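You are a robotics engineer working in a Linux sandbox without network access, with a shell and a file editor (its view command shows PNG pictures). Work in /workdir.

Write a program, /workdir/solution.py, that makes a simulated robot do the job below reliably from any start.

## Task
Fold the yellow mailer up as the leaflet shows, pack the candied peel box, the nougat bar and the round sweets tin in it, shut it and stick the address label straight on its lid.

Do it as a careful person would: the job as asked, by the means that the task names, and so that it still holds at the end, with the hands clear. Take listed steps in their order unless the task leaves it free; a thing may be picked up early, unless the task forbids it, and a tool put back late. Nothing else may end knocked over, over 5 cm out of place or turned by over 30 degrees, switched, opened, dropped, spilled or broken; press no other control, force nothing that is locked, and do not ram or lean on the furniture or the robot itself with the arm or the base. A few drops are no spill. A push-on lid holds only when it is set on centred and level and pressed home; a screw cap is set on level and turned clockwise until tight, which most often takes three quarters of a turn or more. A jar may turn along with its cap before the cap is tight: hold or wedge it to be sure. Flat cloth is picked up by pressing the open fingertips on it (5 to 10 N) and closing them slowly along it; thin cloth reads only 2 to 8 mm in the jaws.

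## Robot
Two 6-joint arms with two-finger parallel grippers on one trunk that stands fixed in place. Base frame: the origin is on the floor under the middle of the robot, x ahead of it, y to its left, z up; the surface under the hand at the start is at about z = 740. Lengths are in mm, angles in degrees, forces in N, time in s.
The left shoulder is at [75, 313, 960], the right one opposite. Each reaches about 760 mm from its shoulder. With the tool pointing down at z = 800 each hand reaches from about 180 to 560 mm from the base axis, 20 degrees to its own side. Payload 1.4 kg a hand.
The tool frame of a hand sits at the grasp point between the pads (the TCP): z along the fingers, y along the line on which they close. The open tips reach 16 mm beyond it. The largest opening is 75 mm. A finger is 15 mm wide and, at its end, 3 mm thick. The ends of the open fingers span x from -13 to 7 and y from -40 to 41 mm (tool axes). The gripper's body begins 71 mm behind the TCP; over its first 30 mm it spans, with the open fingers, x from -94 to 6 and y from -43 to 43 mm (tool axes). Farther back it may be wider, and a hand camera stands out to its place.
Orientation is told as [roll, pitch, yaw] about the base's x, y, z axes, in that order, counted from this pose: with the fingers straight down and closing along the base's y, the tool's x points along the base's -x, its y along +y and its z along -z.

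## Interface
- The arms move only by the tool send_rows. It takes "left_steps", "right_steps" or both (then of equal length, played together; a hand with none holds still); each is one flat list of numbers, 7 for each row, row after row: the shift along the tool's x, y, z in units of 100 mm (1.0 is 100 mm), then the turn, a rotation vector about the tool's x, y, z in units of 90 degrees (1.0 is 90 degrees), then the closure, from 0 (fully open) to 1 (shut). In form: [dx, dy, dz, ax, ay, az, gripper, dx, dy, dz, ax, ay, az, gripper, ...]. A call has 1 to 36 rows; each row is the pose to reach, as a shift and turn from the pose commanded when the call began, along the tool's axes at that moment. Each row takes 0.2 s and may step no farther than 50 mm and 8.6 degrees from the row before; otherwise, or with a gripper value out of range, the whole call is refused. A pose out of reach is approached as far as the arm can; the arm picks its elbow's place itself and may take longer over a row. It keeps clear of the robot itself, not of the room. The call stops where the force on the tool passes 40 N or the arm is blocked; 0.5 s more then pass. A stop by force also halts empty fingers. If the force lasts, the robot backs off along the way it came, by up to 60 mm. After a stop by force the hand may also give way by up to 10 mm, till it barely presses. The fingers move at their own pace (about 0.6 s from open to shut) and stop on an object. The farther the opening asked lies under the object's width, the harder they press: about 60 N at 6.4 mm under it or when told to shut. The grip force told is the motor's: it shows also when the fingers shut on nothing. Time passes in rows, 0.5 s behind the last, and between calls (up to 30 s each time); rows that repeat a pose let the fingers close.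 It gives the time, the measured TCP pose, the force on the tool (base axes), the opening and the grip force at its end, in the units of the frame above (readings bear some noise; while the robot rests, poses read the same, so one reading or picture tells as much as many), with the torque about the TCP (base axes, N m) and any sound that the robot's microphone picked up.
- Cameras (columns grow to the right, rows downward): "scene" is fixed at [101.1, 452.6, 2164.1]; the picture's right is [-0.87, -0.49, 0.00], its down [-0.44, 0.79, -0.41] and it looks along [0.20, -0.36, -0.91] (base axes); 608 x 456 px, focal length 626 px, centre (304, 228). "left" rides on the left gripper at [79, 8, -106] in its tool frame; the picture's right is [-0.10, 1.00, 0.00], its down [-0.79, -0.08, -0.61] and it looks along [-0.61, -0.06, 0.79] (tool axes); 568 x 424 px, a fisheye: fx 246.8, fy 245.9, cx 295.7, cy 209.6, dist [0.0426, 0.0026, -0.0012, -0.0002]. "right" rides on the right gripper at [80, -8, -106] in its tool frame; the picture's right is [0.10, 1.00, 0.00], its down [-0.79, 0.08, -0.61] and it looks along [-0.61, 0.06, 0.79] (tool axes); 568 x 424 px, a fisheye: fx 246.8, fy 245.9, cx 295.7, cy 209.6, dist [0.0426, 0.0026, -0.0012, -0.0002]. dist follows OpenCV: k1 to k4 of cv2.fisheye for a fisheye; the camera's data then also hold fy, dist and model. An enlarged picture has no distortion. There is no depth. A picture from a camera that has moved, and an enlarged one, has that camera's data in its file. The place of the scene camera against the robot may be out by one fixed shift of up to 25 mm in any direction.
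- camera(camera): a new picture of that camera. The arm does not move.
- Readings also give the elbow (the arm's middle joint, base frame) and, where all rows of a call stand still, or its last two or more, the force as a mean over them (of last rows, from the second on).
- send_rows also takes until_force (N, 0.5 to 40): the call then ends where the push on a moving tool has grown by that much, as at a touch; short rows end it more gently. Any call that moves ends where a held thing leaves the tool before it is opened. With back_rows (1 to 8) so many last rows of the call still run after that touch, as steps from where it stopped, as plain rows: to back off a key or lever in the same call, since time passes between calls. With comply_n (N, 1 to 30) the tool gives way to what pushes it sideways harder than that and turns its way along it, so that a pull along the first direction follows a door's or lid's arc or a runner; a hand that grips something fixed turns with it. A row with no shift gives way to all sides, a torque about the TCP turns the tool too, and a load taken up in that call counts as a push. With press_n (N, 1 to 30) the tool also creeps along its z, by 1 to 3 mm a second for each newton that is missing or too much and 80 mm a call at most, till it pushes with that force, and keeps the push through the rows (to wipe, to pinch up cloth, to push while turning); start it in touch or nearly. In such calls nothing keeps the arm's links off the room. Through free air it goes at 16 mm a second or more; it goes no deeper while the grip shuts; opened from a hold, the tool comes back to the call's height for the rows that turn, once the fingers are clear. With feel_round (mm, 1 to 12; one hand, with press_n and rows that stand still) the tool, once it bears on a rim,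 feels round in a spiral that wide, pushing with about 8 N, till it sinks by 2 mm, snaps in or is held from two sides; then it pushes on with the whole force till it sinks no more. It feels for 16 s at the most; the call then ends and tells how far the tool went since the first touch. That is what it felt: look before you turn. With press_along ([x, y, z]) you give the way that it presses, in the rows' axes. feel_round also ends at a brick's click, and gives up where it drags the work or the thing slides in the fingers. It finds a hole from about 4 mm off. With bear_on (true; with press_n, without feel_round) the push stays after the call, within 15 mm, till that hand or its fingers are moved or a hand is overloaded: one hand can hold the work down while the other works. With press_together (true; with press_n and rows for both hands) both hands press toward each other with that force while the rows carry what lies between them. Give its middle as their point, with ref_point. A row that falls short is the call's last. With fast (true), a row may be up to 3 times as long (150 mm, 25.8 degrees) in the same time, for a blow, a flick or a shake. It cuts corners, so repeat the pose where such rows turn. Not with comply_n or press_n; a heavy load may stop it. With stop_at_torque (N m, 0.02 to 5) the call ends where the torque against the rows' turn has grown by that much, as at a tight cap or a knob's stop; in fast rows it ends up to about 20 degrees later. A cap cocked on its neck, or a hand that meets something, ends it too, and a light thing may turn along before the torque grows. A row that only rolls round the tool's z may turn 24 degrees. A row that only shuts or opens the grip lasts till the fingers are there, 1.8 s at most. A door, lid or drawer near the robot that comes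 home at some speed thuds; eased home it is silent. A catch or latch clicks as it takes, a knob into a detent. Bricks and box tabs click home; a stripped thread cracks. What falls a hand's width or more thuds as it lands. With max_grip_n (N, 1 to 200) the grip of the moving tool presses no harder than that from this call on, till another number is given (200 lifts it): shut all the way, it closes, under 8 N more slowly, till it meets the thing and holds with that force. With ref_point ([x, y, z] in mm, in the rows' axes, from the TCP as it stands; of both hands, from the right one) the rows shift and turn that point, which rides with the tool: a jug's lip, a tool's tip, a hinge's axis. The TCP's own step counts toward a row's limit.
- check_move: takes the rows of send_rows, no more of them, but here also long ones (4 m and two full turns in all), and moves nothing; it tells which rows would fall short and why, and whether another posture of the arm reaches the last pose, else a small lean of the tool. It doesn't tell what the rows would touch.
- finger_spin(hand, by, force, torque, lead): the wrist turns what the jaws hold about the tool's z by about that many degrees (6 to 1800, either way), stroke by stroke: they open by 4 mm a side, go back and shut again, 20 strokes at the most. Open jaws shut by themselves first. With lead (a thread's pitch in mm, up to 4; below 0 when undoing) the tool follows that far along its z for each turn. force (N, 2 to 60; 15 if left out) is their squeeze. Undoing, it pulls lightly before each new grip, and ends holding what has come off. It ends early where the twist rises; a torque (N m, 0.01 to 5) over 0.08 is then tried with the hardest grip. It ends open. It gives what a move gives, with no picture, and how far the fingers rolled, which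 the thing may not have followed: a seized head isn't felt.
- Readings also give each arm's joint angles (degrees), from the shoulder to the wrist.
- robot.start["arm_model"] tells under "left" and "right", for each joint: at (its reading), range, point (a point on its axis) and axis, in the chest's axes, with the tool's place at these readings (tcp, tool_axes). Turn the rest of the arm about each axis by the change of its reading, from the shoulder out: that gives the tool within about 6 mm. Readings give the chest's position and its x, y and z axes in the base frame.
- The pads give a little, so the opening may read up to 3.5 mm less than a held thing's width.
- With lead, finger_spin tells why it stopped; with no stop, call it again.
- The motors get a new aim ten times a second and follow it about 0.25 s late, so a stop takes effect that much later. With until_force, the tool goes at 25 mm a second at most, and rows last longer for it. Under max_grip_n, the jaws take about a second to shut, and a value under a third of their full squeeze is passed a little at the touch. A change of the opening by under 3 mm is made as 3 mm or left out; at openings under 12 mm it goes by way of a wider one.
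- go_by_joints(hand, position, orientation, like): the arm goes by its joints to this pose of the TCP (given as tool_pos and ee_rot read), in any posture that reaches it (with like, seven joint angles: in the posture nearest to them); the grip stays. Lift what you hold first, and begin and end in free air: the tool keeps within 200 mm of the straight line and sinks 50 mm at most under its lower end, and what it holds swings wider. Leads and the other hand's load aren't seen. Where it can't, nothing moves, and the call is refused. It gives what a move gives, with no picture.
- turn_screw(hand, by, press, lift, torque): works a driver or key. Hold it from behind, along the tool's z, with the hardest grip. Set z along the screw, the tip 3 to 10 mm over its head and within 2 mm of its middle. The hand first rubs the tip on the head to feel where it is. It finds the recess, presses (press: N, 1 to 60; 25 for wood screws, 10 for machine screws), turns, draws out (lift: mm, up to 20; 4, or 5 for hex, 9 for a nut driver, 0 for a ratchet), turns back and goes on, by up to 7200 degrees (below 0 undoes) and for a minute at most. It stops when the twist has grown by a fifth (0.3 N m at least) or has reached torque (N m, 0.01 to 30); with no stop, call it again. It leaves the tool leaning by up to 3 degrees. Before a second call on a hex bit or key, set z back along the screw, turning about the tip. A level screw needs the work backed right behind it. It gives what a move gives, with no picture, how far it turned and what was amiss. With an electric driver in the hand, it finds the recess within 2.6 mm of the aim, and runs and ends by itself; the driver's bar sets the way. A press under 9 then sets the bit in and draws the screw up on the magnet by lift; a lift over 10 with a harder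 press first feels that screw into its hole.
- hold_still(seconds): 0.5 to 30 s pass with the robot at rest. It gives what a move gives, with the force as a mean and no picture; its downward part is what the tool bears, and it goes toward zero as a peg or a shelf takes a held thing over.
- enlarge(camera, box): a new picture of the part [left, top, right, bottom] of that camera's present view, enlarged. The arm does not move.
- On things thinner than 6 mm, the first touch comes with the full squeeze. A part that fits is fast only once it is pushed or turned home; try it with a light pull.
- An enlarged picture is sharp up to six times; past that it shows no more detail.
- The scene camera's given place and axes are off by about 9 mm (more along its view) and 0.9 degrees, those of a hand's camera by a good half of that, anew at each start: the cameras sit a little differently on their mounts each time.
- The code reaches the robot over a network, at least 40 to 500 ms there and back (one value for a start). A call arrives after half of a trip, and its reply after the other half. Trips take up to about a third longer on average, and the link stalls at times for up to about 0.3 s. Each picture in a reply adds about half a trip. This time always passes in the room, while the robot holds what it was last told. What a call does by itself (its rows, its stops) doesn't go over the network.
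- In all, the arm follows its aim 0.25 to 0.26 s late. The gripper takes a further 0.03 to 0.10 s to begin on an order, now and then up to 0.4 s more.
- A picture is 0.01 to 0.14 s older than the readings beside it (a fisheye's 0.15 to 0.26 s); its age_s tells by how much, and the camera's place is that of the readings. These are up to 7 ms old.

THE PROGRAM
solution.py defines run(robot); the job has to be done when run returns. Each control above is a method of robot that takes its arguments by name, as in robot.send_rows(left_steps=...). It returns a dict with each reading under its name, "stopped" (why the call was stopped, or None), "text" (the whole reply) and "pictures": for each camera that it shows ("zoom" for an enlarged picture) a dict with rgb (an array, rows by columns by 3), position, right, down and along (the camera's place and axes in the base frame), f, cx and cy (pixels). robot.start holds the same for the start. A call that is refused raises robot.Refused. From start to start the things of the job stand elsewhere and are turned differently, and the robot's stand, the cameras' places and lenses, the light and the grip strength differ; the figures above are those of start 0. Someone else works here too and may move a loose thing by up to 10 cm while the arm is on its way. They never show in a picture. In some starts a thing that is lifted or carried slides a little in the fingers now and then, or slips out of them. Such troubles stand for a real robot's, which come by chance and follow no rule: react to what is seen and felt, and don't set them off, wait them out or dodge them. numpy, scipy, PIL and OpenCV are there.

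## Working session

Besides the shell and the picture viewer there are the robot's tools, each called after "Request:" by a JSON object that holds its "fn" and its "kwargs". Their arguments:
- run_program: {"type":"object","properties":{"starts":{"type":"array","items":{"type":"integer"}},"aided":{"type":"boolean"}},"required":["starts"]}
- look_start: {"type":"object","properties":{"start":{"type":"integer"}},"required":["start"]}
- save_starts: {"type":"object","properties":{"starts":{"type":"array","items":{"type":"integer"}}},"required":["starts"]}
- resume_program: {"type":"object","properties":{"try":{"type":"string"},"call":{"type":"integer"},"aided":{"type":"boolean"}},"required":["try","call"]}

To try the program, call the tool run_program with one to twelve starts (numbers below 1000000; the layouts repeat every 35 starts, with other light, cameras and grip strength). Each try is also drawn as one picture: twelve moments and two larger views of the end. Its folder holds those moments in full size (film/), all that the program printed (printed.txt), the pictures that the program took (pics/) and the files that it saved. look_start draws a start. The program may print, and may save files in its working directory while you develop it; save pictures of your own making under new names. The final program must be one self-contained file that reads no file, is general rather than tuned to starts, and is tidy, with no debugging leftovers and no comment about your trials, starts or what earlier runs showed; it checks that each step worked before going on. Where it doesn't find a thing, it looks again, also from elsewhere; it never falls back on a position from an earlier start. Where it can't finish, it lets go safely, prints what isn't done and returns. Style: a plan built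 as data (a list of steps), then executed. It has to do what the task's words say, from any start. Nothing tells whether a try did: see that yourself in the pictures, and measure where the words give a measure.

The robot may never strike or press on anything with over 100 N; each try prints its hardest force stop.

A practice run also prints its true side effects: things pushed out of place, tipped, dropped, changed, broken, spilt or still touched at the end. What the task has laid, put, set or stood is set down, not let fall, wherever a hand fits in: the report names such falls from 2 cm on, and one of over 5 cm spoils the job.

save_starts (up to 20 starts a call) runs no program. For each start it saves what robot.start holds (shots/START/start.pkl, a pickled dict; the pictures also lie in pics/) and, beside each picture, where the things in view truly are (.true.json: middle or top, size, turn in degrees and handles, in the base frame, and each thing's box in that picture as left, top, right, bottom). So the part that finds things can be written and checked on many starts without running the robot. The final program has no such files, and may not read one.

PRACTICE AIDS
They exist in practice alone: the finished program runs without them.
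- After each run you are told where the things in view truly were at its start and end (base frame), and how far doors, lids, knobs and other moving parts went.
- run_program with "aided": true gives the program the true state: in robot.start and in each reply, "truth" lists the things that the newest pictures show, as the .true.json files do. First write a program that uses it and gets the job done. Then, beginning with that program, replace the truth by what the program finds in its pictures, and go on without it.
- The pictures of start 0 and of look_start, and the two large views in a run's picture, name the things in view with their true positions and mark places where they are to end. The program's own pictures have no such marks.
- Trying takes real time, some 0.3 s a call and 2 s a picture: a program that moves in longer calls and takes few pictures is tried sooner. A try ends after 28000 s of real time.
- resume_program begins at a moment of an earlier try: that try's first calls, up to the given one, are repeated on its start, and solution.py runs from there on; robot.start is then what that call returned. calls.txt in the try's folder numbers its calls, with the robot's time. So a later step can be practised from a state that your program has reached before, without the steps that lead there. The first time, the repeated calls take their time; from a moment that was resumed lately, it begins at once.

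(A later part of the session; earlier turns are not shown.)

Request:
{"fn": "run_program", "kwargs": {"starts": [0,1,4,9,12,14], "aided": true}}

```text
start 0: the program ran to its end; ended at 152 s after 88 calls; force stops 1, the hardest at 85 N; side effects: none; picture: runs/053_start0/film.png
truly, at the start (base frame, mm): yellow mailer middle [423.0, -44.0, 741.0], turned -100.0 degrees; candied peel box middle [534.0, 341.0, 757.0], turned -175.0 degrees; yellow mailer inside top [427.0, -44.0, 743.0], turned -100.0 degrees; nougat bar middle [547.0, 262.0, 757.0], turned -168.0 degrees; round sweets tin middle [522.0, 420.0, 757.0], turned -171.0 degrees; address label middle [373.0, -462.0, 815.0], turned -88.0 degrees; yellow mailer front wall middle [334.0, -27.0, 741.0], turned to 0.0 degrees (shut 90.0, open 0.0); yellow mailer right front ear middle [316.0, -135.0, 741.0], turned to -0.0 degrees (shut 90.0, open 0.0); yellow mailer right outer wall middle [400.0, -167.0, 741.0], turned to -0.0 degrees (shut 90.0, open 0.0); yellow mailer left front ear middle [355.0, 80.0, 741.0], turned to -0.0 degrees (shut 90.0, open 0.0); yellow mailer right wall top middle [393.0, -206.0, 741.0], turned to 0.0 degrees (shut 90.0, open 0.0); yellow mailer right inner wall middle [386.0, -244.0, 741.0], turned to 0.0 degrees (shut 90.0, open 0.0); yellow mailer left outer wall middle [445.0, 79.0, 741.0], turned to -0.0 degrees (shut 90.0, open 0.0); yellow mailer right back ear middle [491.0, -167.0, 741.0], turned to 0.0 degrees (shut 90.0, open 0.0); yellow mailer back wall middle [512.0, -60.0, 741.0], turned to -0.0 degrees (shut 90.0, open 0.0); yellow mailer left wall top middle [453.0, 118.0, 741.0], turned to 0.0 degrees (shut 90.0, open 0.0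)
truly, at the end (base frame, mm): yellow mailer middle [366.0, -107.0, 742.0], turned -87.0 degrees; candied peel box middle [534.0, 341.0, 757.0], turned -175.0 degrees; yellow mailer inside top [370.0, -107.0, 743.0], turned -87.0 degrees; nougat bar middle [547.0, 262.0, 757.0], turned -168.0 degrees; round sweets tin middle [522.0, 420.0, 757.0], turned -171.0 degrees; address label middle [373.0, -462.0, 815.0], turned -88.0 degrees; label feeder middle [416.0, -460.0, 777.0], turned -88.0 degrees; yellow mailer right inner wall middle [377.0, -311.0, 742.0], turned to 0.0 degrees (shut 90.0, open 0.0); yellow mailer right wall top middle [374.0, -272.0, 742.0], turned to 0.1 degrees (shut 90.0, open 0.0); yellow mailer right front ear middle [283.0, -221.0, 742.0], turned to 0.2 degrees (shut 90.0, open 0.0); yellow mailer right outer wall middle [372.0, -232.0, 742.0], turned to 0.2 degrees (shut 90.0, open 0.0); order board middle [534.0, 341.0, 744.0], turned -171.0 degrees; yellow mailer right back ear middle [460.0, -211.0, 742.0], turned to 0.3 degrees (shut 90.0, open 0.0); yellow mailer front wall middle [276.0, -112.0, 742.0], turned to 0.0 degrees (shut 90.0, open 0.0)
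truly, parts that move: yellow mailer front wall turns from 90 (shut) to 0 (open) degrees: 0 at the start, 0 to 0 on the way, 0 at the end; yellow mailer right front ear turns from 90 (shut) to 0 (open) degrees: -0 at the start, -0 to 0.2 on the way, 0.2 at the end; yellow mailer right outer wall turns from 90 (shut) to 0 (open) degrees: -0 at the start, -0 to 0.3 on the way, 0.2 at the end; yellow mailer left front ear turns from 90 (shut) to 0 (open) degrees: -0 at the start, -0 to -0 on the way, 0 at the end; yellow mailer right wall top turns from 90 (shut) to 0 (open) degrees: 0 at the start, 0 to 0.1 on the way, 0.1 at the end; yellow mailer right inner wall turns from 90 (shut) to 0 (open) degrees: 0 at the start, 0 to 0 on the way, 0 at the end; yellow mailer left outer wall turns from 90 (shut) to 0 (open) degrees: -0 at the start, -1.2 to 0.1 on the way, 0 at the end; yellow mailer right back ear turns from 90 (shut) to 0 (open) degrees: 0 at the start, 0 to 0.3 on the way, 0.3 at the end
gave up 3 lift the left side flap

start 1: the program ran to its end; ended at 562 s after 213 calls; force stops 1, the hardest at 40 N; side effects: parcel is still touched; parcel left roll is still touched; picture: runs/053_start1/film.png
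truly, at the start (base frame, mm): yellow mailer middle [364.0, -58.0, 741.0], turned -70.0 degrees; candied peel box middle [401.0, 362.0, 757.0], turned -128.0 degrees; yellow mailer inside top [368.0, -56.0, 743.0], turned -70.0 degrees; nougat bar middle [467.0, 317.0, 757.0], turned -121.0 degrees; round sweets tin middle [335.0, 407.0, 757.0], turned -124.0 degrees; address label middle [409.0, -397.0, 815.0], turned -105.0 degrees; yellow mailer front wall middle [279.0, -88.0, 741.0], turned to 0.0 degrees (shut 90.0, open 0.0); yellow mailer right front ear middle [317.0, -190.0, 741.0], turned to -0.0 degrees (shut 90.0, open 0.0); yellow mailer right outer wall middle [407.0, -175.0, 741.0], turned to -0.0 degrees (shut 90.0, open 0.0); yellow mailer left front ear middle [243.0, 15.0, 741.0], turned to -0.0 degrees (shut 90.0, open 0.0); yellow mailer back wall middle [449.0, -27.0, 741.0], turned to -0.0 degrees (shut 90.0, open 0.0); yellow mailer right wall top middle [420.0, -213.0, 741.0], turned to 0.0 degrees (shut 90.0, open 0.0); yellow mailer left outer wall middle [322.0, 60.0, 741.0], turned to -0.0 degrees (shut 90.0, open 0.0); yellow mailer right back ear middle [485.0, -130.0, 741.0], turned to 0.0 degrees (shut 90.0, open 0.0); yellow mailer right inner wall middle [433.0, -250.0, 741.0], turned to 0.0 degrees (shut 90.0, open 0.0); yellow mailer left back ear middle [411.0, 75.0, 741.0], turned to 0.0 degrees (shut 90.0, open 0.0)
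truly, at the end (base frame, mm): yellow mailer middle [408.0, -29.0, 741.0], turned -80.0 degrees; candied peel box middle [401.0, 362.0, 757.0], turned -128.0 degrees; yellow mailer inside top [412.0, -28.0, 743.0], turned -80.0 degrees; nougat bar middle [467.0, 317.0, 757.0], turned -121.0 degrees; round sweets tin middle [335.0, 407.0, 757.0], turned -124.0 degrees; address label middle [409.0, -397.0, 815.0], turned -105.0 degrees; yellow mailer left outer wall middle [393.0, 58.0, 778.0], turned to 89.7 degrees (shut 90.0, open 0.0); yellow mailer left inner wall middle [394.0, 51.0, 780.0], turned to 104.3 degrees (shut 90.0, open 0.0); yellow mailer left front ear middle [360.0, 49.0, 779.0], turned to 89.5 degrees (shut 90.0, open 0.0); yellow mailer left back ear middle [428.0, 61.0, 780.0], turned to 89.5 degrees (shut 90.0, open 0.0); yellow mailer left wall top middle [393.0, 55.0, 815.0], turned to 75.0 degrees (shut 90.0, open 0.0); yellow mailer right outer wall middle [430.0, -152.0, 741.0], turned to 0.0 degrees (shut 90.0, open 0.0); yellow mailer right back ear middle [485.0, -126.0, 776.0], turned to -1.0 degrees (shut 90.0, open 0.0); yellow mailer back wall middle [466.0, -19.0, 778.0], turned to 82.2 degrees (shut 90.0, open 0.0); yellow mailer right front ear middle [369.0, -146.0, 776.0], turned to -0.9 degrees (shut 90.0, open 0.0); yellow mailer front wall middle [351.0, -39.0, 777.0], turned to 83.2 degrees (shut 90.0, open 0.0)
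truly, parts that move: yellow mailer front wall turns from 90 (shut) to 0 (open) degrees: 0 at the start, 0 to 139.7 on the way, 83.2 at the end; yellow mailer right front ear turns from 90 (shut) to 0 (open) degrees: -0 at the start, -6.7 to 1.4 on the way, -0.9 at the end; yellow mailer right outer wall turns from 90 (shut) to 0 (open) degrees: -0 at the start, -3.4 to 1.2 on the way, 0 at the end; yellow mailer left front ear turns from 90 (shut) to 0 (open) degrees: -0 at the start, -6.7 to 160.6 on the way, 89.5 at the end; yellow mailer back wall turns from 90 (shut) to 0 (open) degrees: -0 at the start, -2 to 139.1 on the way, 82.2 at the end; yellow mailer right wall top turns from 90 (shut) to 0 (open) degrees: 0 at the start, -6.9 to 1.2 on the way, 0.7 at the end; yellow mailer left outer wall turns from 90 (shut) to 0 (open) degrees: -0 at the start, -1.6 to 91.2 on the way, 89.7 at the end; yellow mailer right back ear turns from 90 (shut) to 0 (open) degrees: 0 at the start, -6.6 to 0.3 on the way, -1 at the end
stopped 11 Trouble('the tabs of a side wall did not click into the base')

start 4: the program ran to its end; ended at 186 s after 98 calls; force stops 1, the hardest at 60 N; side effects: none; picture: runs/053_start4/film.png
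truly, at the start (base frame, mm): yellow mailer middle [312.0, 138.0, 741.0], turned -106.0 degrees; candied peel box middle [298.0, 523.0, 757.0], turned -96.0 degrees; yellow mailer inside top [316.0, 137.0, 743.0], turned -106.0 degrees; nougat bar middle [378.0, 520.0, 757.0], turned -89.0 degrees; round sweets tin middle [218.0, 526.0, 757.0], turned -92.0 degrees; address label middle [332.0, -235.0, 815.0], turned -85.0 degrees; yellow mailer right outer wall middle [278.0, 18.0, 741.0], turned to -0.0 degrees (shut 90.0, open 0.0); yellow mailer right wall top middle [267.0, -20.0, 741.0], turned to 0.0 degrees (shut 90.0, open 0.0); yellow mailer right inner wall middle [256.0, -58.0, 741.0], turned to 0.0 degrees (shut 90.0, open 0.0); yellow mailer right front ear middle [197.0, 58.0, 741.0], turned to -0.0 degrees (shut 90.0, open 0.0); yellow mailer right back ear middle [368.0, 9.0, 741.0], turned to 0.0 degrees (shut 90.0, open 0.0); yellow mailer front wall middle [226.0, 163.0, 741.0], turned to 0.0 degrees (shut 90.0, open 0.0); yellow mailer back wall middle [400.0, 114.0, 741.0], turned to -0.0 degrees (shut 90.0, open 0.0); order board middle [298.0, 523.0, 744.0], turned -92.0 degrees; yellow mailer right lid wing middle [456.0, -11.0, 741.0], turned to 0.0 degrees (shut 90.0, open 0.0); label feeder middle [375.0, -231.0, 777.0], turned -85.0 degrees
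truly, at the end (base frame, mm): yellow mailer middle [347.0, 146.0, 742.0], turned -95.0 degrees; candied peel box middle [298.0, 523.0, 757.0], turned -96.0 degrees; yellow mailer inside top [351.0, 145.0, 743.0], turned -95.0 degrees; nougat bar middle [378.0, 520.0, 757.0], turned -89.0 degrees; round sweets tin middle [218.0, 526.0, 757.0], turned -92.0 degrees; address label middle [332.0, -235.0, 815.0], turned -85.0 degrees; order board middle [298.0, 523.0, 744.0], turned -92.0 degrees; yellow mailer left inner wall middle [363.0, 347.0, 754.0], turned to 20.9 degrees (shut 90.0, open 0.0); yellow mailer left wall top middle [360.0, 310.0, 742.0], turned to -1.1 degrees (shut 90.0, open 0.0); yellow mailer left front ear middle [267.0, 262.0, 742.0], turned to 1.0 degrees (shut 90.0, open 0.0); yellow mailer left outer wall middle [357.0, 270.0, 742.0], turned to 0.1 degrees (shut 90.0, open 0.0); label feeder middle [375.0, -231.0, 777.0], turned -85.0 degrees; yellow mailer left back ear middle [444.0, 247.0, 742.0], turned to 0.1 degrees (shut 90.0, open 0.0); yellow mailer front wall middle [257.0, 153.0, 741.0], turned to 0.0 degrees (shut 90.0, open 0.0); lemon-print tea towel middle [630.0, 428.0, 763.0], its own corners [[583.0, 540.0, 741.0], [635.0, 480.0, 741.0], [747.0, 387.0, 741.0], [560.0, 473.0, 741.0]], 19% lying open; yellow mailer left lid wing middle [534.0, 234.0, 742.0], turned to 0.2 degrees (shut 90.0, open 0.0)
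truly, parts that move: yellow mailer right outer wall turns from 90 (shut) to 0 (open) degrees: -0 at the start, -0.9 to 0.3 on the way, 0.1 at the end; yellow mailer right wall top turns from 90 (shut) to 0 (open) degrees: 0 at the start, -4.8 to 0.2 on the way, -1.2 at the end; yellow mailer right inner wall turns from 90 (shut) to 0 (open) degrees: 0 at the start, 0 to 35.9 on the way, 10.5 at the end; yellow mailer right front ear turns from 90 (shut) to 0 (open) degrees: -0 at the start, -0 to 0.2 on the way, 0.2 at the end; yellow mailer right back ear turns from 90 (shut) to 0 (open) degrees: 0 at the start, 0 to 0.1 on the way, 0.1 at the end; yellow mailer front wall turns from 90 (shut) to 0 (open) degrees: 0 at the start, 0 to 0.6 on the way, 0 at the end; yellow mailer back wall turns from 90 (shut) to 0 (open) degrees: -0 at the start, -0.3 to -0 on the way, -0 at the end; yellow mailer right lid wing turns from 90 (shut) to 0 (open) degrees: 0 at the start, 0 to 0.4 on the way, 0.4 at the end
gave up 5 lift the front wall

start 9: the program ran to its end; ended at 560 s after 211 calls; force stops 2, the hardest at 44 N; side effects: parcel is still touched; parcel left roll is still touched; picture: runs/053_start9/film.png
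truly, at the start (base frame, mm): yellow mailer middle [435.0, 34.0, 741.0], turned -83.0 degrees; candied peel box middle [438.0, 418.0, 757.0], turned -110.0 degrees; yellow mailer inside top [439.0, 34.0, 743.0], turned -83.0 degrees; nougat bar middle [515.0, 396.0, 757.0], turned -103.0 degrees; round sweets tin middle [361.0, 440.0, 757.0], turned -106.0 degrees; address label middle [381.0, -294.0, 815.0], turned -79.0 degrees; label feeder middle [423.0, -286.0, 777.0], turned -79.0 degrees; yellow mailer right inner wall middle [458.0, -169.0, 741.0], turned to 0.0 degrees (shut 90.0, open 0.0); order board middle [438.0, 418.0, 744.0], turned -106.0 degrees; yellow mailer right wall top middle [453.0, -130.0, 741.0], turned to 0.0 degrees (shut 90.0, open 0.0); yellow mailer right front ear middle [359.0, -84.0, 741.0], turned to -0.0 degrees (shut 90.0, open 0.0); yellow mailer right outer wall middle [449.0, -90.0, 741.0], turned to -0.0 degrees (shut 90.0, open 0.0); yellow mailer left inner wall middle [412.0, 237.0, 741.0], turned to 0.0 degrees (shut 90.0, open 0.0); yellow mailer left wall top middle [416.0, 198.0, 741.0], turned to 0.0 degrees (shut 90.0, open 0.0); yellow mailer right back ear middle [536.0, -64.0, 741.0], turned to 0.0 degrees (shut 90.0, open 0.0)
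truly, at the end (base frame, mm): yellow mailer middle [408.0, 65.0, 741.0], turned -94.0 degrees; candied peel box middle [438.0, 418.0, 757.0], turned -110.0 degrees; yellow mailer inside top [412.0, 65.0, 743.0], turned -94.0 degrees; nougat bar middle [515.0, 396.0, 757.0], turned -103.0 degrees; round sweets tin middle [361.0, 440.0, 757.0], turned -106.0 degrees; address label middle [381.0, -294.0, 815.0], turned -79.0 degrees; yellow mailer left outer wall middle [415.0, 154.0, 778.0], turned to 89.7 degrees (shut 90.0, open 0.0); yellow mailer left inner wall middle [414.0, 146.0, 780.0], turned to 99.7 degrees (shut 90.0, open 0.0); yellow mailer left front ear middle [383.0, 152.0, 778.0], turned to 89.5 degrees (shut 90.0, open 0.0); yellow mailer left back ear middle [446.0, 148.0, 778.0], turned to 89.5 degrees (shut 90.0, open 0.0); yellow mailer left wall top middle [415.0, 150.0, 815.0], turned to 79.6 degrees (shut 90.0, open 0.0); yellow mailer right outer wall middle [399.0, -59.0, 742.0], turned to 0.0 degrees (shut 90.0, open 0.0); yellow mailer right back ear middle [456.0, -48.0, 777.0], turned to -1.0 degrees (shut 90.0, open 0.0); yellow mailer right front ear middle [344.0, -39.0, 777.0], turned to -1.2 degrees (shut 90.0, open 0.0); yellow mailer back wall middle [464.0, 61.0, 778.0], turned to 87.2 degrees (shut 90.0, open 0.0); yellow mailer front wall middle [353.0, 69.0, 778.0], turned to 87.2 degrees (shut 90.0, open 0.0)
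truly, parts that move: yellow mailer right inner wall turns from 90 (shut) to 0 (open) degrees: 0 at the start, 0 to 40.9 on the way, 13.7 at the end; yellow mailer right wall top turns from 90 (shut) to 0 (open) degrees: 0 at the start, -5.5 to 0.8 on the way, -0 at the end; yellow mailer right front ear turns from 90 (shut) to 0 (open) degrees: -0 at the start, -2.3 to 1.4 on the way, -1.2 at the end; yellow mailer right outer wall turns from 90 (shut) to 0 (open) degrees: -0 at the start, -1.6 to 1.6 on the way, 0 at the end; yellow mailer left inner wall turns from 90 (shut) to 0 (open) degrees: 0 at the start, 0 to 133.3 on the way, 99.7 at the end; yellow mailer left wall top turns from 90 (shut) to 0 (open) degrees: 0 at the start, -6.6 to 80.5 on the way, 79.6 at the end; yellow mailer right back ear turns from 90 (shut) to 0 (open) degrees: 0 at the start, -7.1 to 8.4 on the way, -1 at the end; yellow mailer left front ear turns from 90 (shut) to 0 (open) degrees: -0 at the start, -2.4 to 168.1 on the way, 89.5 at the end
stopped 11 Trouble('the tabs of a side wall did not click into the base')

start 12: the program ran to its end; ended at 180 s after 84 calls; force stops 4, the hardest at 44 N; side effects: parcel label feed is still touched; picture: runs/053_start12/film.png
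truly, at the start (base frame, mm): yellow mailer middle [369.0, -47.0, 741.0], turned -120.0 degrees; candied peel box middle [438.0, 334.0, 757.0], turned 175.0 degrees; yellow mailer inside top [372.0, -49.0, 743.0], turned -120.0 degrees; nougat bar middle [436.0, 254.0, 757.0], turned -178.0 degrees; round sweets tin middle [440.0, 414.0, 757.0], turned 179.0 degrees; address label middle [327.0, -414.0, 815.0], turned -68.0 degrees; yellow mailer right front ear middle [237.0, -97.0, 741.0], turned to -0.0 degrees (shut 90.0, open 0.0); yellow mailer front wall middle [291.0, -2.0, 741.0], turned to 0.0 degrees (shut 90.0, open 0.0); yellow mailer right outer wall middle [307.0, -155.0, 741.0], turned to -0.0 degrees (shut 90.0, open 0.0); yellow mailer right wall top middle [287.0, -190.0, 741.0], turned to 0.0 degrees (shut 90.0, open 0.0); yellow mailer right inner wall middle [267.0, -224.0, 741.0], turned to 0.0 degrees (shut 90.0, open 0.0); yellow mailer right back ear middle [392.0, -186.0, 741.0], turned to 0.0 degrees (shut 90.0, open 0.0); yellow mailer left front ear middle [346.0, 92.0, 741.0], turned to -0.0 degrees (shut 90.0, open 0.0); yellow mailer back wall middle [447.0, -92.0, 741.0], turned to -0.0 degrees (shut 90.0, open 0.0); order board middle [438.0, 334.0, 744.0], turned 179.0 degrees; yellow mailer left outer wall middle [431.0, 62.0, 741.0], turned to -0.0 degrees (shut 90.0, open 0.0)
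truly, at the end (base frame, mm): yellow mailer middle [356.0, -76.0, 742.0], turned -86.0 degrees; candied peel box middle [438.0, 334.0, 757.0], turned 175.0 degrees; yellow mailer inside top [360.0, -76.0, 743.0], turned -86.0 degrees; nougat bar middle [436.0, 254.0, 757.0], turned -178.0 degrees; round sweets tin middle [440.0, 414.0, 757.0], turned 179.0 degrees; address label middle [327.0, -414.0, 815.0], turned -68.0 degrees; yellow mailer right inner wall middle [371.0, -280.0, 742.0], turned to 0.0 degrees (shut 90.0, open 0.0); yellow mailer right wall top middle [368.0, -241.0, 742.0], turned to 0.0 degrees (shut 90.0, open 0.0); yellow mailer right outer wall middle [365.0, -201.0, 742.0], turned to 0.3 degrees (shut 90.0, open 0.0); yellow mailer right back ear middle [453.0, -178.0, 742.0], turned to 0.2 degrees (shut 90.0, open 0.0); label feeder middle [367.0, -398.0, 777.0], turned -68.0 degrees; yellow mailer right front ear middle [275.0, -191.0, 742.0], turned to 0.1 degrees (shut 90.0, open 0.0); yellow mailer right lid wing middle [542.0, -167.0, 742.0], turned to 0.3 degrees (shut 90.0, open 0.0); yellow mailer back wall middle [447.0, -70.0, 742.0], turned to -0.1 degrees (shut 90.0, open 0.0); yellow mailer front wall middle [266.0, -83.0, 742.0], turned to 0.0 degrees (shut 90.0, open 0.0); yellow mailer lid middle [535.0, -63.0, 742.0], turned to 0.1 degrees (shut 90.0, open 0.0)
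truly, parts that move: yellow mailer right front ear turns from 90 (shut) to 0 (open) degrees: -0 at the start, -0.1 to 0.1 on the way, 0.1 at the end; yellow mailer front wall turns from 90 (shut) to 0 (open) degrees: 0 at the start, 0 to 0.5 on the way, 0 at the end; yellow mailer right outer wall turns from 90 (shut) to 0 (open) degrees: -0 at the start, -0 to 0.3 on the way, 0.3 at the end; yellow mailer right wall top turns from 90 (shut) to 0 (open) degrees: 0 at the start, 0 to 0 on the way, 0 at the end; yellow mailer right inner wall turns from 90 (shut) to 0 (open) degrees: 0 at the start, 0 to 0 on the way, 0 at the end; yellow mailer right back ear turns from 90 (shut) to 0 (open) degrees: 0 at the start, 0 to 0.2 on the way, 0.2 at the end; yellow mailer left front ear turns from 90 (shut) to 0 (open) degrees: -0 at the start, -0 to 0.3 on the way, 0.3 at the end; yellow mailer back wall turns from 90 (shut) to 0 (open) degrees: -0 at the start, -0.2 to -0 on the way, -0.1 at the end
stopped 4 Trouble('a hand met something in its way')

start 14: the program ran to its end; ended at 182 s after 86 calls; force stops 4, the hardest at 71 N; side effects: parcel label feed is still touched; picture: runs/053_start14/film.png
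truly, at the start (base frame, mm): yellow mailer middle [435.0, -54.0, 741.0], turned -87.0 degrees; candied peel box middle [536.0, 330.0, 757.0], turned -19.0 degrees; yellow mailer inside top [439.0, -54.0, 743.0], turned -87.0 degrees; nougat bar middle [556.0, 408.0, 757.0], turned -12.0 degrees; round sweets tin middle [516.0, 253.0, 757.0], turned -15.0 degrees; address label middle [438.0, -421.0, 815.0], turned -90.0 degrees; yellow mailer right front ear middle [352.0, -168.0, 741.0], turned to -0.0 degrees (shut 90.0, open 0.0); yellow mailer front wall middle [345.0, -59.0, 741.0], turned to 0.0 degrees (shut 90.0, open 0.0); yellow mailer right outer wall middle [442.0, -179.0, 741.0], turned to -0.0 degrees (shut 90.0, open 0.0); yellow mailer right wall top middle [444.0, -219.0, 741.0], turned to 0.0 degrees (shut 90.0, open 0.0); yellow mailer left front ear middle [340.0, 50.0, 741.0], turned to -0.0 degrees (shut 90.0, open 0.0); yellow mailer right inner wall middle [446.0, -258.0, 741.0], turned to 0.0 degrees (shut 90.0, open 0.0); yellow mailer right back ear middle [530.0, -158.0, 741.0], turned to 0.0 degrees (shut 90.0, open 0.0); yellow mailer back wall middle [525.0, -49.0, 741.0], turned to -0.0 degrees (shut 90.0, open 0.0); yellow mailer left outer wall middle [428.0, 70.0, 741.0], turned to -0.0 degrees (shut 90.0, open 0.0); yellow mailer left wall top middle [426.0, 110.0, 741.0], turned to 0.0 degrees (shut 90.0, open 0.0)
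truly, at the end (base frame, mm): yellow mailer middle [371.0, -110.0, 742.0], turned -89.0 degrees; candied peel box middle [536.0, 330.0, 757.0], turned -19.0 degrees; yellow mailer inside top [375.0, -110.0, 743.0], turned -89.0 degrees; nougat bar middle [556.0, 408.0, 757.0], turned -12.0 degrees; round sweets tin middle [516.0, 253.0, 757.0], turned -15.0 degrees; address label middle [438.0, -421.0, 815.0], turned -90.0 degrees; yellow mailer right inner wall middle [375.0, -314.0, 742.0], turned to -0.0 degrees (shut 90.0, open 0.0); yellow mailer right wall top middle [374.0, -275.0, 742.0], turned to 0.2 degrees (shut 90.0, open 0.0); yellow mailer right outer wall middle [373.0, -235.0, 741.0], turned to -0.0 degrees (shut 90.0, open 0.0); label feeder middle [481.0, -422.0, 777.0], turned -90.0 degrees; yellow mailer right front ear middle [284.0, -221.0, 742.0], turned to 0.2 degrees (shut 90.0, open 0.0); yellow mailer right back ear middle [462.0, -217.0, 742.0], turned to 0.2 degrees (shut 90.0, open 0.0); yellow mailer right lid wing middle [552.0, -211.0, 742.0], turned to 0.3 degrees (shut 90.0, open 0.0); yellow mailer front wall middle [281.0, -112.0, 742.0], turned to 0.0 degrees (shut 90.0, open 0.0); yellow mailer back wall middle [462.0, -108.0, 742.0], turned to 0.0 degrees (shut 90.0, open 0.0); yellow mailer lid middle [550.0, -106.0, 742.0], turned to -0.0 degrees (shut 90.0, open 0.0)
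truly, parts that move: yellow mailer right front ear turns from 90 (shut) to 0 (open) degrees: -0 at the start, -0 to 0.2 on the way, 0.2 at the end; yellow mailer front wall turns from 90 (shut) to 0 (open) degrees: 0 at the start, 0 to 0 on the way, 0 at the end; yellow mailer right outer wall turns from 90 (shut) to 0 (open) degrees: -0 at the start, -0 to 0.2 on the way, -0 at the end; yellow mailer right wall top turns from 90 (shut) to 0 (open) degrees: 0 at the start, 0 to 0.2 on the way, 0.2 at the end; yellow mailer left front ear turns from 90 (shut) to 0 (open) degrees: -0 at the start, -0 to -0 on the way, 0 at the end; yellow mailer right inner wall turns from 90 (shut) to 0 (open) degrees: 0 at the start, 0 to 0.1 on the way, -0 at the end; yellow mailer right back ear turns from 90 (shut) to 0 (open) degrees: 0 at the start, 0 to 0.2 on the way, 0.2 at the end; yellow mailer back wall turns from 90 (shut) to 0 (open) degrees: -0 at the start, -0.1 to -0 on the way, 0 at the end
stopped 4 Trouble('a hand met something in its way')
```

```bash
cd /workdir; cat > lg.sh <<'E'
# usage: lg.sh start [from-pattern] ; newest run of that start
f=$(ls -d /workdir/runs/*_start$1 | tail -1)/log.txt
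sed -n "/${2:-.}/,/${3:-NEVER}/p" $f | grep -v '^  File\|^    [a-z~^]\|^Trace' | sed 's/,t0//g; s/tuck flap/tk/; s/the force on the //; s/passed its limit//' | cut -c1-${W:-190}
E
sh lg.sh 0; echo; sh lg.sh 14 '== 1'
```

```text
misfit [0.8 0.9 2.3 1.2 1.5 2.  0.9 0.3 1.7 2.4 1.4 0.8 2.6] 2
== 0 calibrate the arms on the flat mailer call 38 t=62.3 box=423,-44,-100
41 THING find scene board 0.77 521,332,749,-171 | 
44 THING find scene  label 0.97 359,-461,815,-89 | 373,-462,814-816,y-88
places 201.4385175145432 -398.7309792638531 709.6923798056596 [340.  -81.6]
== 1 find room for folding call 45 t=71.9 box=423,-44,-100
46 SEE 277/303 x=409 y=-47 yaw=-101 | box=423,-44,-100
51 pressed l:(-147,64,1) e(-3,7,1) L(1,-1) w0.0 f8 r:(153,-67,2) e(9,-9,2) L(-2,2) w0.0 f10 | box=423,-44,-100 
52 slid l:(-145,82,2) e(-2,25,2) L(-0,-4) w0.0 f12 r:(134,-49,3) e(-10,8,3) L(2,-2) w0.0 f4 | box=378,-70,-89 
55 SEE 287/302 x=357 y=-73 yaw=-87 | box=370,-70,-86
FAILED 2 slide the flat mailer there
56 SEE 277/302 x=357 y=-73 yaw=-87 | box=370,-70,-86
61 pressed l:(-153,-64,3) e(-10,-7,3) L(2,1) w0.0 f9 r:(149,62,2) e(6,5,2) L(-1,-0) w0.0 f8 | box=370,-70,-86 
62 slid l:(-142,-56,4) e(2,2,4) L(0,-0) w0.0 f6 r:(135,74,3) e(-8,16,3) L(2,-3) w0.0 f9 | box=362,-77,-88 
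65 SEE 285/303 x=344 y=-82 yaw=-91 | box=357,-79,-90
== 2 slide the flat mailer there call 65 t=108.2 box=357,-79,-90
70 down l:(-192,-1,3) e(-0,-1,1) L(-2,0) w74.9 f12 | box=357,-79,-90 
71 shut l:(-166,-1,5) e(2,-1,2) L(-3,0) w66.2 f16 | box=357,-77,-91 
72 top 40 l:(-169,-3,6) e(-1,-3,3) L(40,1) w66.2 f18 | box=357,-77,-91 lI=41 
   !73 send_rows stopped in row 1 (left hand): tool  at 85 N (the readings are from after the stop); the commanded pose is now the measured one []
77 SEE 246/299 x=355 y=-122 yaw=-87 lI=-42 | box=368,-119,-87
FAILED 3 lift the left side flap
83 down l:(-188,4,7) e(4,4,5) L(-3,-1) w74.9 f13 | box=365,-107,-87 lI=5.1 lT=-4.7 
84 shut l:(-170,4,6) e(-1,4,3) L(-1,-1) w54.0 f15 | box=365,-108,-87 lI=5.1 lT=-4.7 
84 top 30 l:(-170,4,6) e(-1,4,3) L(-1,-1) w54.0 f15 | box=365,-108,-87 lI=5.1 lT=-4.7 
88 SEE 276/304 x=352 y=-110 yaw=-87 lI=11 | box=366,-107,-87
FAILED 3 lift the left side flap

== 1 find room for folding call 45 t=90.4 box=435,-54,-87
46 SEE 244/280 x=426 y=-58 yaw=-88 | box=435,-54,-87
50 pressed l:(-150,-66,2) e(-6,-8,2) L(2,2) w0.0 f10 r:(148,65,2) e(4,8,2) L(-0,-1) w0.0 f9 | box=435,-54,-87 
51 slid l:(-142,-51,4) e(2,7,4) L(-0,-1) w0.0 f6 r:(139,80,3) e(-5,23,3) L(1,-4) w0.0 f9 | box=368,-77,-89 
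54 SEE 259/283 x=351 y=-83 yaw=-93 | box=360,-80,-92
== 2 slide the flat mailer there call 54 t=111.0 box=360,-80,-92
58 down l:(-193,-2,3) e(-1,-2,1) L(-2,0) w74.5 f12 | box=360,-80,-92 
59 shut l:(-167,-2,5) e(2,-2,2) L(-2,1) w67.1 f18 | box=360,-78,-92 
60 top 40 l:(-170,-4,6) e(-1,-4,3) L(40,2) w66.7 f17 | box=360,-78,-92 lI=41 
   !61 send_rows stopped in row 2 (left hand): the held thing left the tool; the commanded pose is now the measured one []
65 SEE 253/290 x=361 y=-112 yaw=-89 lI=11 | box=371,-109,-89
== 3 lift the left side flap call 65 t=137.5 box=371,-109,-89
   !71 send_rows stopped in row 7 (right hand): tool  at 42 N (the readings are from after the stop); the commanded pose is now the measured one []
72 down r:(187,-5,21) e(-5,-5,19) L(1,1) w73.3 f35 | box=371,-109,-89 
   !73 send_rows stopped in row 2 (right hand): tool  at 40 N (the readings are from after the stop); the commanded pose is now the measured one []
74 shut r:(175,6,6) e(7,6,3) L(0,-2) w24.6 f19 | box=371,-108,-89 
74 top 55 r:(175,6,6) e(7,6,3) L(0,-2) w24.6 f19 | box=371,-108,-89 
78 SEE 255/291 x=361 y=-113 yaw=-90 rI=1 | box=371,-110,-89
FAILED 4 lift the right side flap
84 down r:(198,-12,19) e(6,-12,17) L(-1,3) w74.9 f36 | box=371,-110,-89 
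   !85 send_rows stopped in row 8 (right hand): tool  at 41 N (the readings are from after the stop); the commanded pose is now the measured one []
   !86 send_rows stopped in row 10 (right hand): tool  at 71 N (the readings are from after the stop); the commanded pose is now the measured one []
FAILED 4 Traceback (most recent call last):
       ~~~~^^^^^^^^^^^^
ctl.Trouble: a hand met something in its way
```

```bash
cd /workdir; W=150 sh lg.sh 4 '== 4' | sed 's/ [lr][IT]=[-0-9.]*//g'; echo; sh lg.sh 1 '== 4' | grep -v 'ear [0-9]' | sed 's/ r[ITO]=[-0-9.]*//g; s/ box=[-0-9,]*//' | cut -c1-175 | awk '/press/{n++; if(n%5!=1&&n%5!=0)next}1'
```

```text
== 4 lift the right side flap call 75 t=144.6 box=332,148,-94
   !78 send_rows None ["left hand out of reach, approached as far as the arm can: row 1 (row 1: the arm would meet the robot's body; short by 14.0 mm 
   !79 send_rows None ["left hand out of reach, approached as far as the arm can: row 1 (row 1: the arm would meet the robot's body; short by 5.0 mm a
   !80 send_rows None ["left hand out of reach, approached as far as the arm can: row 1 (row 1: the arm would meet the robot's body; short by 9.0 mm a
   !81 send_rows None ["left hand out of reach, approached as far as the arm can: row 1 (row 1: the arm would meet the robot's body; short by 13.0 mm 
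81 down l:(-46,-75,23) e(-0,0,-0) L(-0,-3) w74.5 f2 | box=332,148,-94 
   !82 send_rows None ["left hand out of reach, approached as far as the arm can: row 1 (row 1: the arm would meet the robot's body; short by 14.0 mm 
82 shut l:(-46,-53,23) e(-0,0,-0) L(-0,-3) w59.5 f2 | box=332,148,-94 
   !83 send_rows None ["left hand out of reach, approached as far as the arm can: row 4 (row 4: the arm would meet the robot's body; short by 7.0 mm a
83 top 50 l:(-40,-60,4) e(-0,0,-0) L(-2,0) w36.0 f9 | box=331,148,-94 
87 SEE 252/279 x=329 y=151 yaw=-94 F=-5 | box=338,148,-95
FAILED 5 lift the front wall
   !92 send_rows None ["left hand out of reach, approached as far as the arm can: row 4 (row 4: the arm would meet the robot's body; short by 4.0 mm a
92 down l:(-47,-85,4) e(-0,0,0) L(0,-1) w74.5 f11 | box=338,148,-95 
   !93 send_rows None ["left hand out of reach, approached as far as the arm can: row 1 (row 1: the arm would meet the robot's body; short by 4.0 mm a
93 shut l:(-46,-57,4) e(0,0,0) L(0,-2) w62.0 f15 | box=337,148,-95 
   !94 send_rows None ["left hand out of reach, approached as far as the arm can: row 3 (row 3: the arm would meet the robot's body; short by 6.0 mm a
94 top 50 l:(-46,-57,3) e(-0,0,-0) L(1,-1) w61.5 f25 | box=337,148,-95 
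98 SEE 247/280 x=338 y=149 yaw=-94 F=4 | box=347,146,-95
FAILED 5 lift the front wall

== 4 lift the right side flap call 89 t=192.6 lI=13
95 down r:(44,-80,5) e(-1,-1,3) L(-0,-2) w74.8 f20 | 
96 shut r:(45,-54,7) e(-0,2,4) L(-0,-3) w66.0 f25 | 
97 top 40 r:(46,-58,9) e(1,-2,6) L(-2,40) w66.0 f22 | F=41 
101 SEE 248/295 x=371 y=-43 yaw=-83 F=13 | lI=13
== 5 lift the front wall call 101 t=220.9 lI=13
106 down l:(-108,77,3) e(0,2,1) L(0,2) w75.0 f20 | F=13 lI=13 
107 shut l:(-107,50,5) e(1,-2,2) L(-0,3) w68.5 f22 | F=13 lI=13 
108 top 55 l:(-107,53,2) e(1,1,-1) L(1,-55) w65.2 f29 | B=53 F=13 lI=13 lbe=8.2 
112 SEE 245/299 x=368 y=-44 yaw=-82 B=17 base=17 |t16 lI=13
== 6 lift the back wall call 112 t=247.8t16 lI=13
118 under l:(-60,251,9) e(0,0,1) L(-36,-23) w0.0 f7 | B=16 
119 top l:(-36,-22,67) e(2,6,5) L(-40,-1) w0.0 f4 r:(151,-2,6) e(-4,-2,3) L(29,1) w0.0 f28 | B=138 lbe=-3.7 lid=9.4 rbe=-4.1 
120 dwelt l:(-36,-23,66) e(2,5,4) L(-40,-1) w0.0 f5 r:(151,-1,6) e(-4,-1,3) L(29,1) w0.0 f28 | B=139 lbe=-6.6 lid=8.7 rbe=-6.6 
121 off l:(-177,98,156) e(-2,-2,-14) L(-49,-0) w0.0 f2 r:(151,-1,6) e(-4,-1,3) L(29,1) w0.0 f28 | B=81 F=13 
124 SEE 229/277 x=368 y=-43 yaw=-82 B=80 lid=1 | lI=13
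== 7 fold the back wall up call 124 t=307.1 lI=13
133 SEE 146/284 x=399 y=-37 yaw=-81 | lI=14
== 8 make room at the front wall call 133 t=325.6 lI=14
139 beside l:(35,-140,6) e(0,-1,0) L(-28,-17) w36.0 f2 | B=78 F=13 
140 top l:(37,-21,38) e(2,-3,5) L(-28,-11) w17.0 f8 r:(152,0,5) e(-3,0,2) L(29,0) w0.0 f27 | B=78 F=138 lfe=-3.1 rfe=-3.8 
141 dwelt l:(37,-20,37) e(2,-2,4) L(-28,-11) w17.0 f9 r:(152,0,5) e(-3,0,2) L(29,0) w0.0 f29 | B=78 F=140 lfe=-6.7 rfe=-6.7 
142 off l:(40,-75,82) e(5,7,-4) L(-29,-12) w36.2 f3 r:(152,0,5) e(-3,0,2) L(29,0) w0.0 f29 | B=78 F=83 
146 SEE 379/448 x=399 y=-37 yaw=-81 F=85 B=78 | lI=14
== 9 fold the front wall up call 146 t=382.4 lI=14
161 ear top l:(-49,-40,25) e(6,-1,2) L(-50,-20) w0.0 f3 | B=78 F=70 lfe=160 
162 ear off l:(-168,12,87) e(7,12,2) L(-51,-10) w0.0 f2 | B=78 F=70 lI=14 
172 ear top l:(-58,44,25) e(-3,2,0) L(-42,-39) w0.0 f3 | B=59 F=70 lbe=148 lfe=91 
173 ear off l:(-176,-0,81) e(-1,-0,-4) L(-50,-6) w0.0 f2 | B=59 F=70 lI=14 lfe=91 
175 SEE 178/265 x=399 y=-37 yaw=-81 F=72 B=59 lfe=101 lbe=87 | B=59 F=70 lbe=84 lfe=91
177 B upright l:(-66,66,93) e(-0,9,-7) L(-49,2) w0.0 f4 | B=88 F=70 lW=9.2 lbe=84 lfe=91 lid=-2.9 
178 off l:(-206,-19,96) e(-1,1,-4) L(-49,5) w0.0 f3 | B=80 F=70 lI=14 
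181 F upright l:(-53,-58,56) e(2,-2,1) L(-28,-14) w0.0 f4 | B=80 F=92 lbe=84 lfe=91 
182 off l:(-212,-55,101) e(3,5,1) L(-28,-15) w0.0 f3 | B=80 F=83 lI=14 
183 SEE 272/348 x=398 y=-37 yaw=-81 F=86 B=78 | B=80 F=83 lI=14
== 10 fold the left ears in call 183 t=458.7 B=80 F=83 lI=14
187 roll l:(-139,-3,97) e(3,1,6) L(-49,-30) w59.5 f3 | B=80 F=83 lI=32 lO=61 lT=8.8 lfe=91 
188 roll l:(-85,-11,79) e(2,-7,-0) L(-49,-29) w74.5 f5 | B=80 F=83 lI=36 lO=90 lT=12 lbe=91 lfe=91 
189 roll l:(-64,-6,61) e(4,-2,3) L(-32,-30) w67.5 f4 | B=80 F=83 lI=46 lO=91 lT=46 lbe=95 lfe=99 
190 roll l:(-73,-1,36) e(2,3,2) L(-6,-31) w39.5 f3 | B=80 F=83 lI=90 lO=88 lT=57 lbe=89 lfe=90 
191 roll l:(-79,-2,32) e(3,2,3) L(-1,-31) w20.8 f3 | B=80 F=83 lI=110 lO=90 lT=57 lbe=89 lfe=90 
193 pinch l:(-85,-42,76) e(-0,-1,-1) L(-0,-27) w9.0 f3 | B=80 F=83 lI=120 lO=90 lT=59 lbe=90 lfe=90 
194 press 28 l:(-84,-42,74) e(1,-1,-3) L(0,-27) w9.0 f29 | B=80 F=83 lI=118 lO=90 lT=62 lbe=90 lfe=90 
198 press 28 l:(-84,-42,73) e(1,-1,-4) L(0,-27) w9.0 f29 | B=82 F=83 lI=105 lO=90 lT=75 lbe=90 lfe=90 
200 pinch l:(-85,-41,75) e(-0,0,-2) L(0,-27) w8.8 f4 | B=82 F=83 lI=105 lO=90 lT=75 lbe=90 lfe=90 
201 press 32 l:(-83,-40,77) e(2,1,-0) L(-1,-27) w8.8 f25 | B=82 F=83 lI=105 lO=90 lT=75 lbe=90 lfe=90 
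205 press 32 l:(-83,-40,77) e(2,1,-0) L(-1,-27) w8.8 f26 | B=82 F=83 lI=105 lO=90 lT=76 lbe=90 lfe=90 
207 pinch l:(-84,-40,76) e(1,1,-1) L(0,-27) w8.8 f1 | B=82 F=83 lI=105 lO=90 lT=75 lbe=90 lfe=90 
208 press 32 l:(-83,-40,77) e(2,1,-0) L(-1,-27) w8.8 f27 | B=82 F=83 lI=105 lO=90 lT=75 lbe=90 lfe=90 
212 press 32 l:(-83,-40,77) e(2,1,-0) L(-1,-27) w8.8 f26 | B=82 F=83 lI=105 lO=90 lT=76 lbe=90 lfe=90 
FAILED 11 Traceback (most recent call last):
       ~~~~^^^^^^^^^^^^
ctl.Trouble: the tabs of a side wall did not click into the base
```

```bash
cd /workdir; f(){ sed 's/ r[ITO]=[-0-9.]*//g; s/ box=[-0-9,t]*//; s/ l[fb]e=[0-9]*//g; s/ lO=90//; s/ L([-0-9,]*)//' | cut -c1-130; }; sh lg.sh 9 '== 10' | f | grep -v roll; grep '!' runs/053_start9/log.txt | cut -c1-110; echo; cat runs/039_start14/log.txt | f | grep -v roll | head -24; echo; cat runs/042_start14/log.txt | sed 's/ l[ITO]=[-0-9.]*//g; s/ box=[-0-9,t]*//; s/ [rl][fb]e=[0-9]*//g; s/ L([-0-9,]*)//' | grep -v roll | head -12 | cut -c1-130
```

```text
== 10 fold the left ears in call 177 t=447.7 B=81 F=81 lI=19
   !185 send_rows stopped in row 3 (left hand): the held thing left the tool; the commanded pose is now the measured one []
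   !188 send_rows stopped in row 3 (left hand): the held thing left the tool; the commanded pose is now the measured one []
191 pinch l:(-85,-42,77) e(-1,-1,-0) w9.2 f8 | B=79 F=81 lI=121 lT=58 
192 press 28 l:(-82,-38,76) e(2,3,-1) w8.8 f27 | B=80 F=81 lI=119 lT=60 
193 press 28 l:(-82,-38,75) e(2,3,-2) w9.2 f28 | B=80 F=81 lI=116 lT=63 
194 press 28 l:(-82,-39,75) e(2,2,-2) w9.2 f27 | B=81 F=81 lI=114 lT=66 
195 press 28 l:(-82,-38,75) e(2,3,-2) w9.2 f28 | B=81 F=81 lI=112 lT=68 
196 press 28 l:(-82,-38,75) e(2,3,-2) w9.2 f27 | B=82 F=82 lI=110 lT=70 
198 pinch l:(-85,-42,77) e(-1,-1,-0) w8.8 f4 | B=82 F=81 lI=112 lT=68 
199 press 32 l:(-82,-38,75) e(2,3,-2) w8.8 f29 | B=82 F=81 lI=111 lT=69 
200 press 32 l:(-82,-38,75) e(2,3,-2) w8.8 f29 | B=82 F=82 lI=109 lT=71 
201 press 32 l:(-82,-38,74) e(2,3,-3) w8.8 f31 | B=82 F=82 lI=108 lT=72 
202 press 32 l:(-82,-38,74) e(2,3,-3) w8.8 f30 | B=82 F=82 lI=106 lT=74 
203 press 32 l:(-82,-38,74) e(2,3,-3) w8.8 f29 | B=82 F=82 lI=103 lT=77 
205 pinch l:(-85,-41,77) e(-1,-0,-0) w8.8 f2 | B=82 F=82 lI=104 lT=76 
206 press 32 l:(-82,-36,78) e(2,5,1) w8.8 f24 | B=82 F=82 lI=104 lT=76 
207 press 32 l:(-82,-36,78) e(2,5,1) w8.8 f22 | B=82 F=82 lI=102 lT=78 
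208 press 32 l:(-82,-36,78) e(2,5,1) w8.8 f23 | B=82 F=82 lI=101 lT=79 
209 press 32 l:(-82,-36,78) e(2,5,1) w8.8 f23 | B=82 F=82 lI=101 lT=80 
   !210 hold_still None ['heard: click, click']
210 press 32 l:(-82,-36,78) e(2,5,1) w8.8 f23 | B=86 F=86 lI=100 lT=80 
FAILED 11 Traceback (most recent call last):
       ~~~~^^^^^^^^^^^^
ctl.Trouble: the tabs of a side wall did not click into the base

   !77 send_rows stopped in row 1 (right hand): the force on the tool passed its limit at 44 N (the readings a
   !88 send_rows stopped in row 2 (left hand): the force on the tool passed its limit at 40 N (the readings ar
   !185 send_rows stopped in row 3 (left hand): the held thing left the tool; the commanded pose is now the me
   !188 send_rows stopped in row 3 (left hand): the held thing left the tool; the commanded pose is now the me
   !210 hold_still None ['heard: click, click']

   !174 send_rows stopped in row 3 (left hand): the held thing left the tool; the commanded pose is now the measured one []
180 over l:(-83,-40,85) e(2,1,1) w13.3 f1 | B=80 F=82 lI=120 lT=55
181 f8 g15 l:(-83,-41,77) e(2,0,0) w16.4 f14 | B=80 F=82 lI=118 lT=58
182 f18 g15 l:(-82,-41,79) e(2,-0,2) w16.4 f17 | B=80 F=82 lI=114 lT=62
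183 f27 g15 l:(-83,-41,79) e(2,0,2) w16.4 f23 | B=80 F=82 lI=112 lT=64
184 f27 g12 l:(-84,-41,79) e(0,-0,2) w12.5 f23 | B=81 F=82 lI=114 lT=66
   !185 hold_still None ['heard: click, click']
185 dwell l:(-83,-41,77) e(2,-0,0) w12.1 f22 | B=82 F=84 lI=99 lT=80
186 f33 g12 l:(-84,-42,74) e(0,-1,-3) w12.1 f27 | B=83 F=88 lI=95 lT=86
187 dwell l:(-84,-42,74) e(0,-1,-3) w12.1 f27 | B=87 F=88 lI=90 lT=90
188 f2 g12 l:(-85,-42,75) e(-0,-1,-2) w12.1 f2 | B=87 F=88 lI=90 lT=89
189 f2 g0 l:(-84,-42,75) e(0,-1,-2) w9.4 f1 | B=87 F=88 lI=91 lT=89
==  call 189 t=534.1 B=87 F=88 lI=91 lT=89
192 B upright r:(70,52,82) e(4,-5,-18) w30.0 f5 | B=90 F=88 lI=91 lT=89
193 off r:(206,-28,92) e(1,-8,-8) w30.0 f3 | B=90 F=88 lI=91 lT=89
197 F upright r:(53,-58,54) e(-2,-2,-1) w0.0 f3 | B=90 F=90 lI=91 lT=89
198 off r:(215,-57,98) e(0,3,-2) w0.0 f3 | B=90 F=90 lI=91 lT=89
200 up l:(-87,-43,75) e(-2,-2,-2) w9.4 f2 r:(215,-57,98) e(0,3,-2) L(27,-14) w0.0 f3 | B=90 F=90 lI=91 lT=89
==  call 200 t=562.2 B=90 F=90 lI=91 lT=89
201 f10 g0 l:(-86,-43,76) e(-2,-2,-1) w9.4 f4 | B=90 F=90 lI=91 lT=89
202 f18 g0 l:(-85,-42,77) e(-0,-1,0) w9.4 f16 | B=90 F=90 lI=91 lT=89
203 f27 g0 l:(-85,-43,76) e(-0,-2,-1) w9.4 f23 | B=90 F=90 lI=91 lT=90
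204 f33 g0 l:(-86,-43,74) e(-2,-2,-3) w9.4 f27 | B=90 F=90 lI=90 lT=91
205 dwell l:(-86,-43,74) e(-2,-2,-3) w9.4 f28 | B=90 F=90 lI=90 lT=91

   !231 send_rows stopped in row 3 (right hand): the held thing left the tool; the commanded pose is now the measured one []
==  call 233 t=620.3 rI=133 rO=90 rT=28
235 pinch r:(83,-39,78) e(-1,2,1) w9.4 f3 | rI=121 rO=90 rT=58
   !236 send_rows None ['heard: click, click']
236 press 28 r:(81,-38,73) e(-3,3,-4) w9.4 f25 | rI=100 rO=90 rT=81
237 press 28 r:(81,-38,73) e(-3,3,-4) w9.4 f26 | rI=97 rO=90 rT=83
==  call 238 t=634.2 rI=97 rO=90 rT=83
247 SEE box (196, 292) 0.2s x=408.6 y=15.1 yaw=-88.5 lid=-0.5 tuck=-2.8 lW=3.8 rW=2.9 |
==  call 247 t=652.9
```

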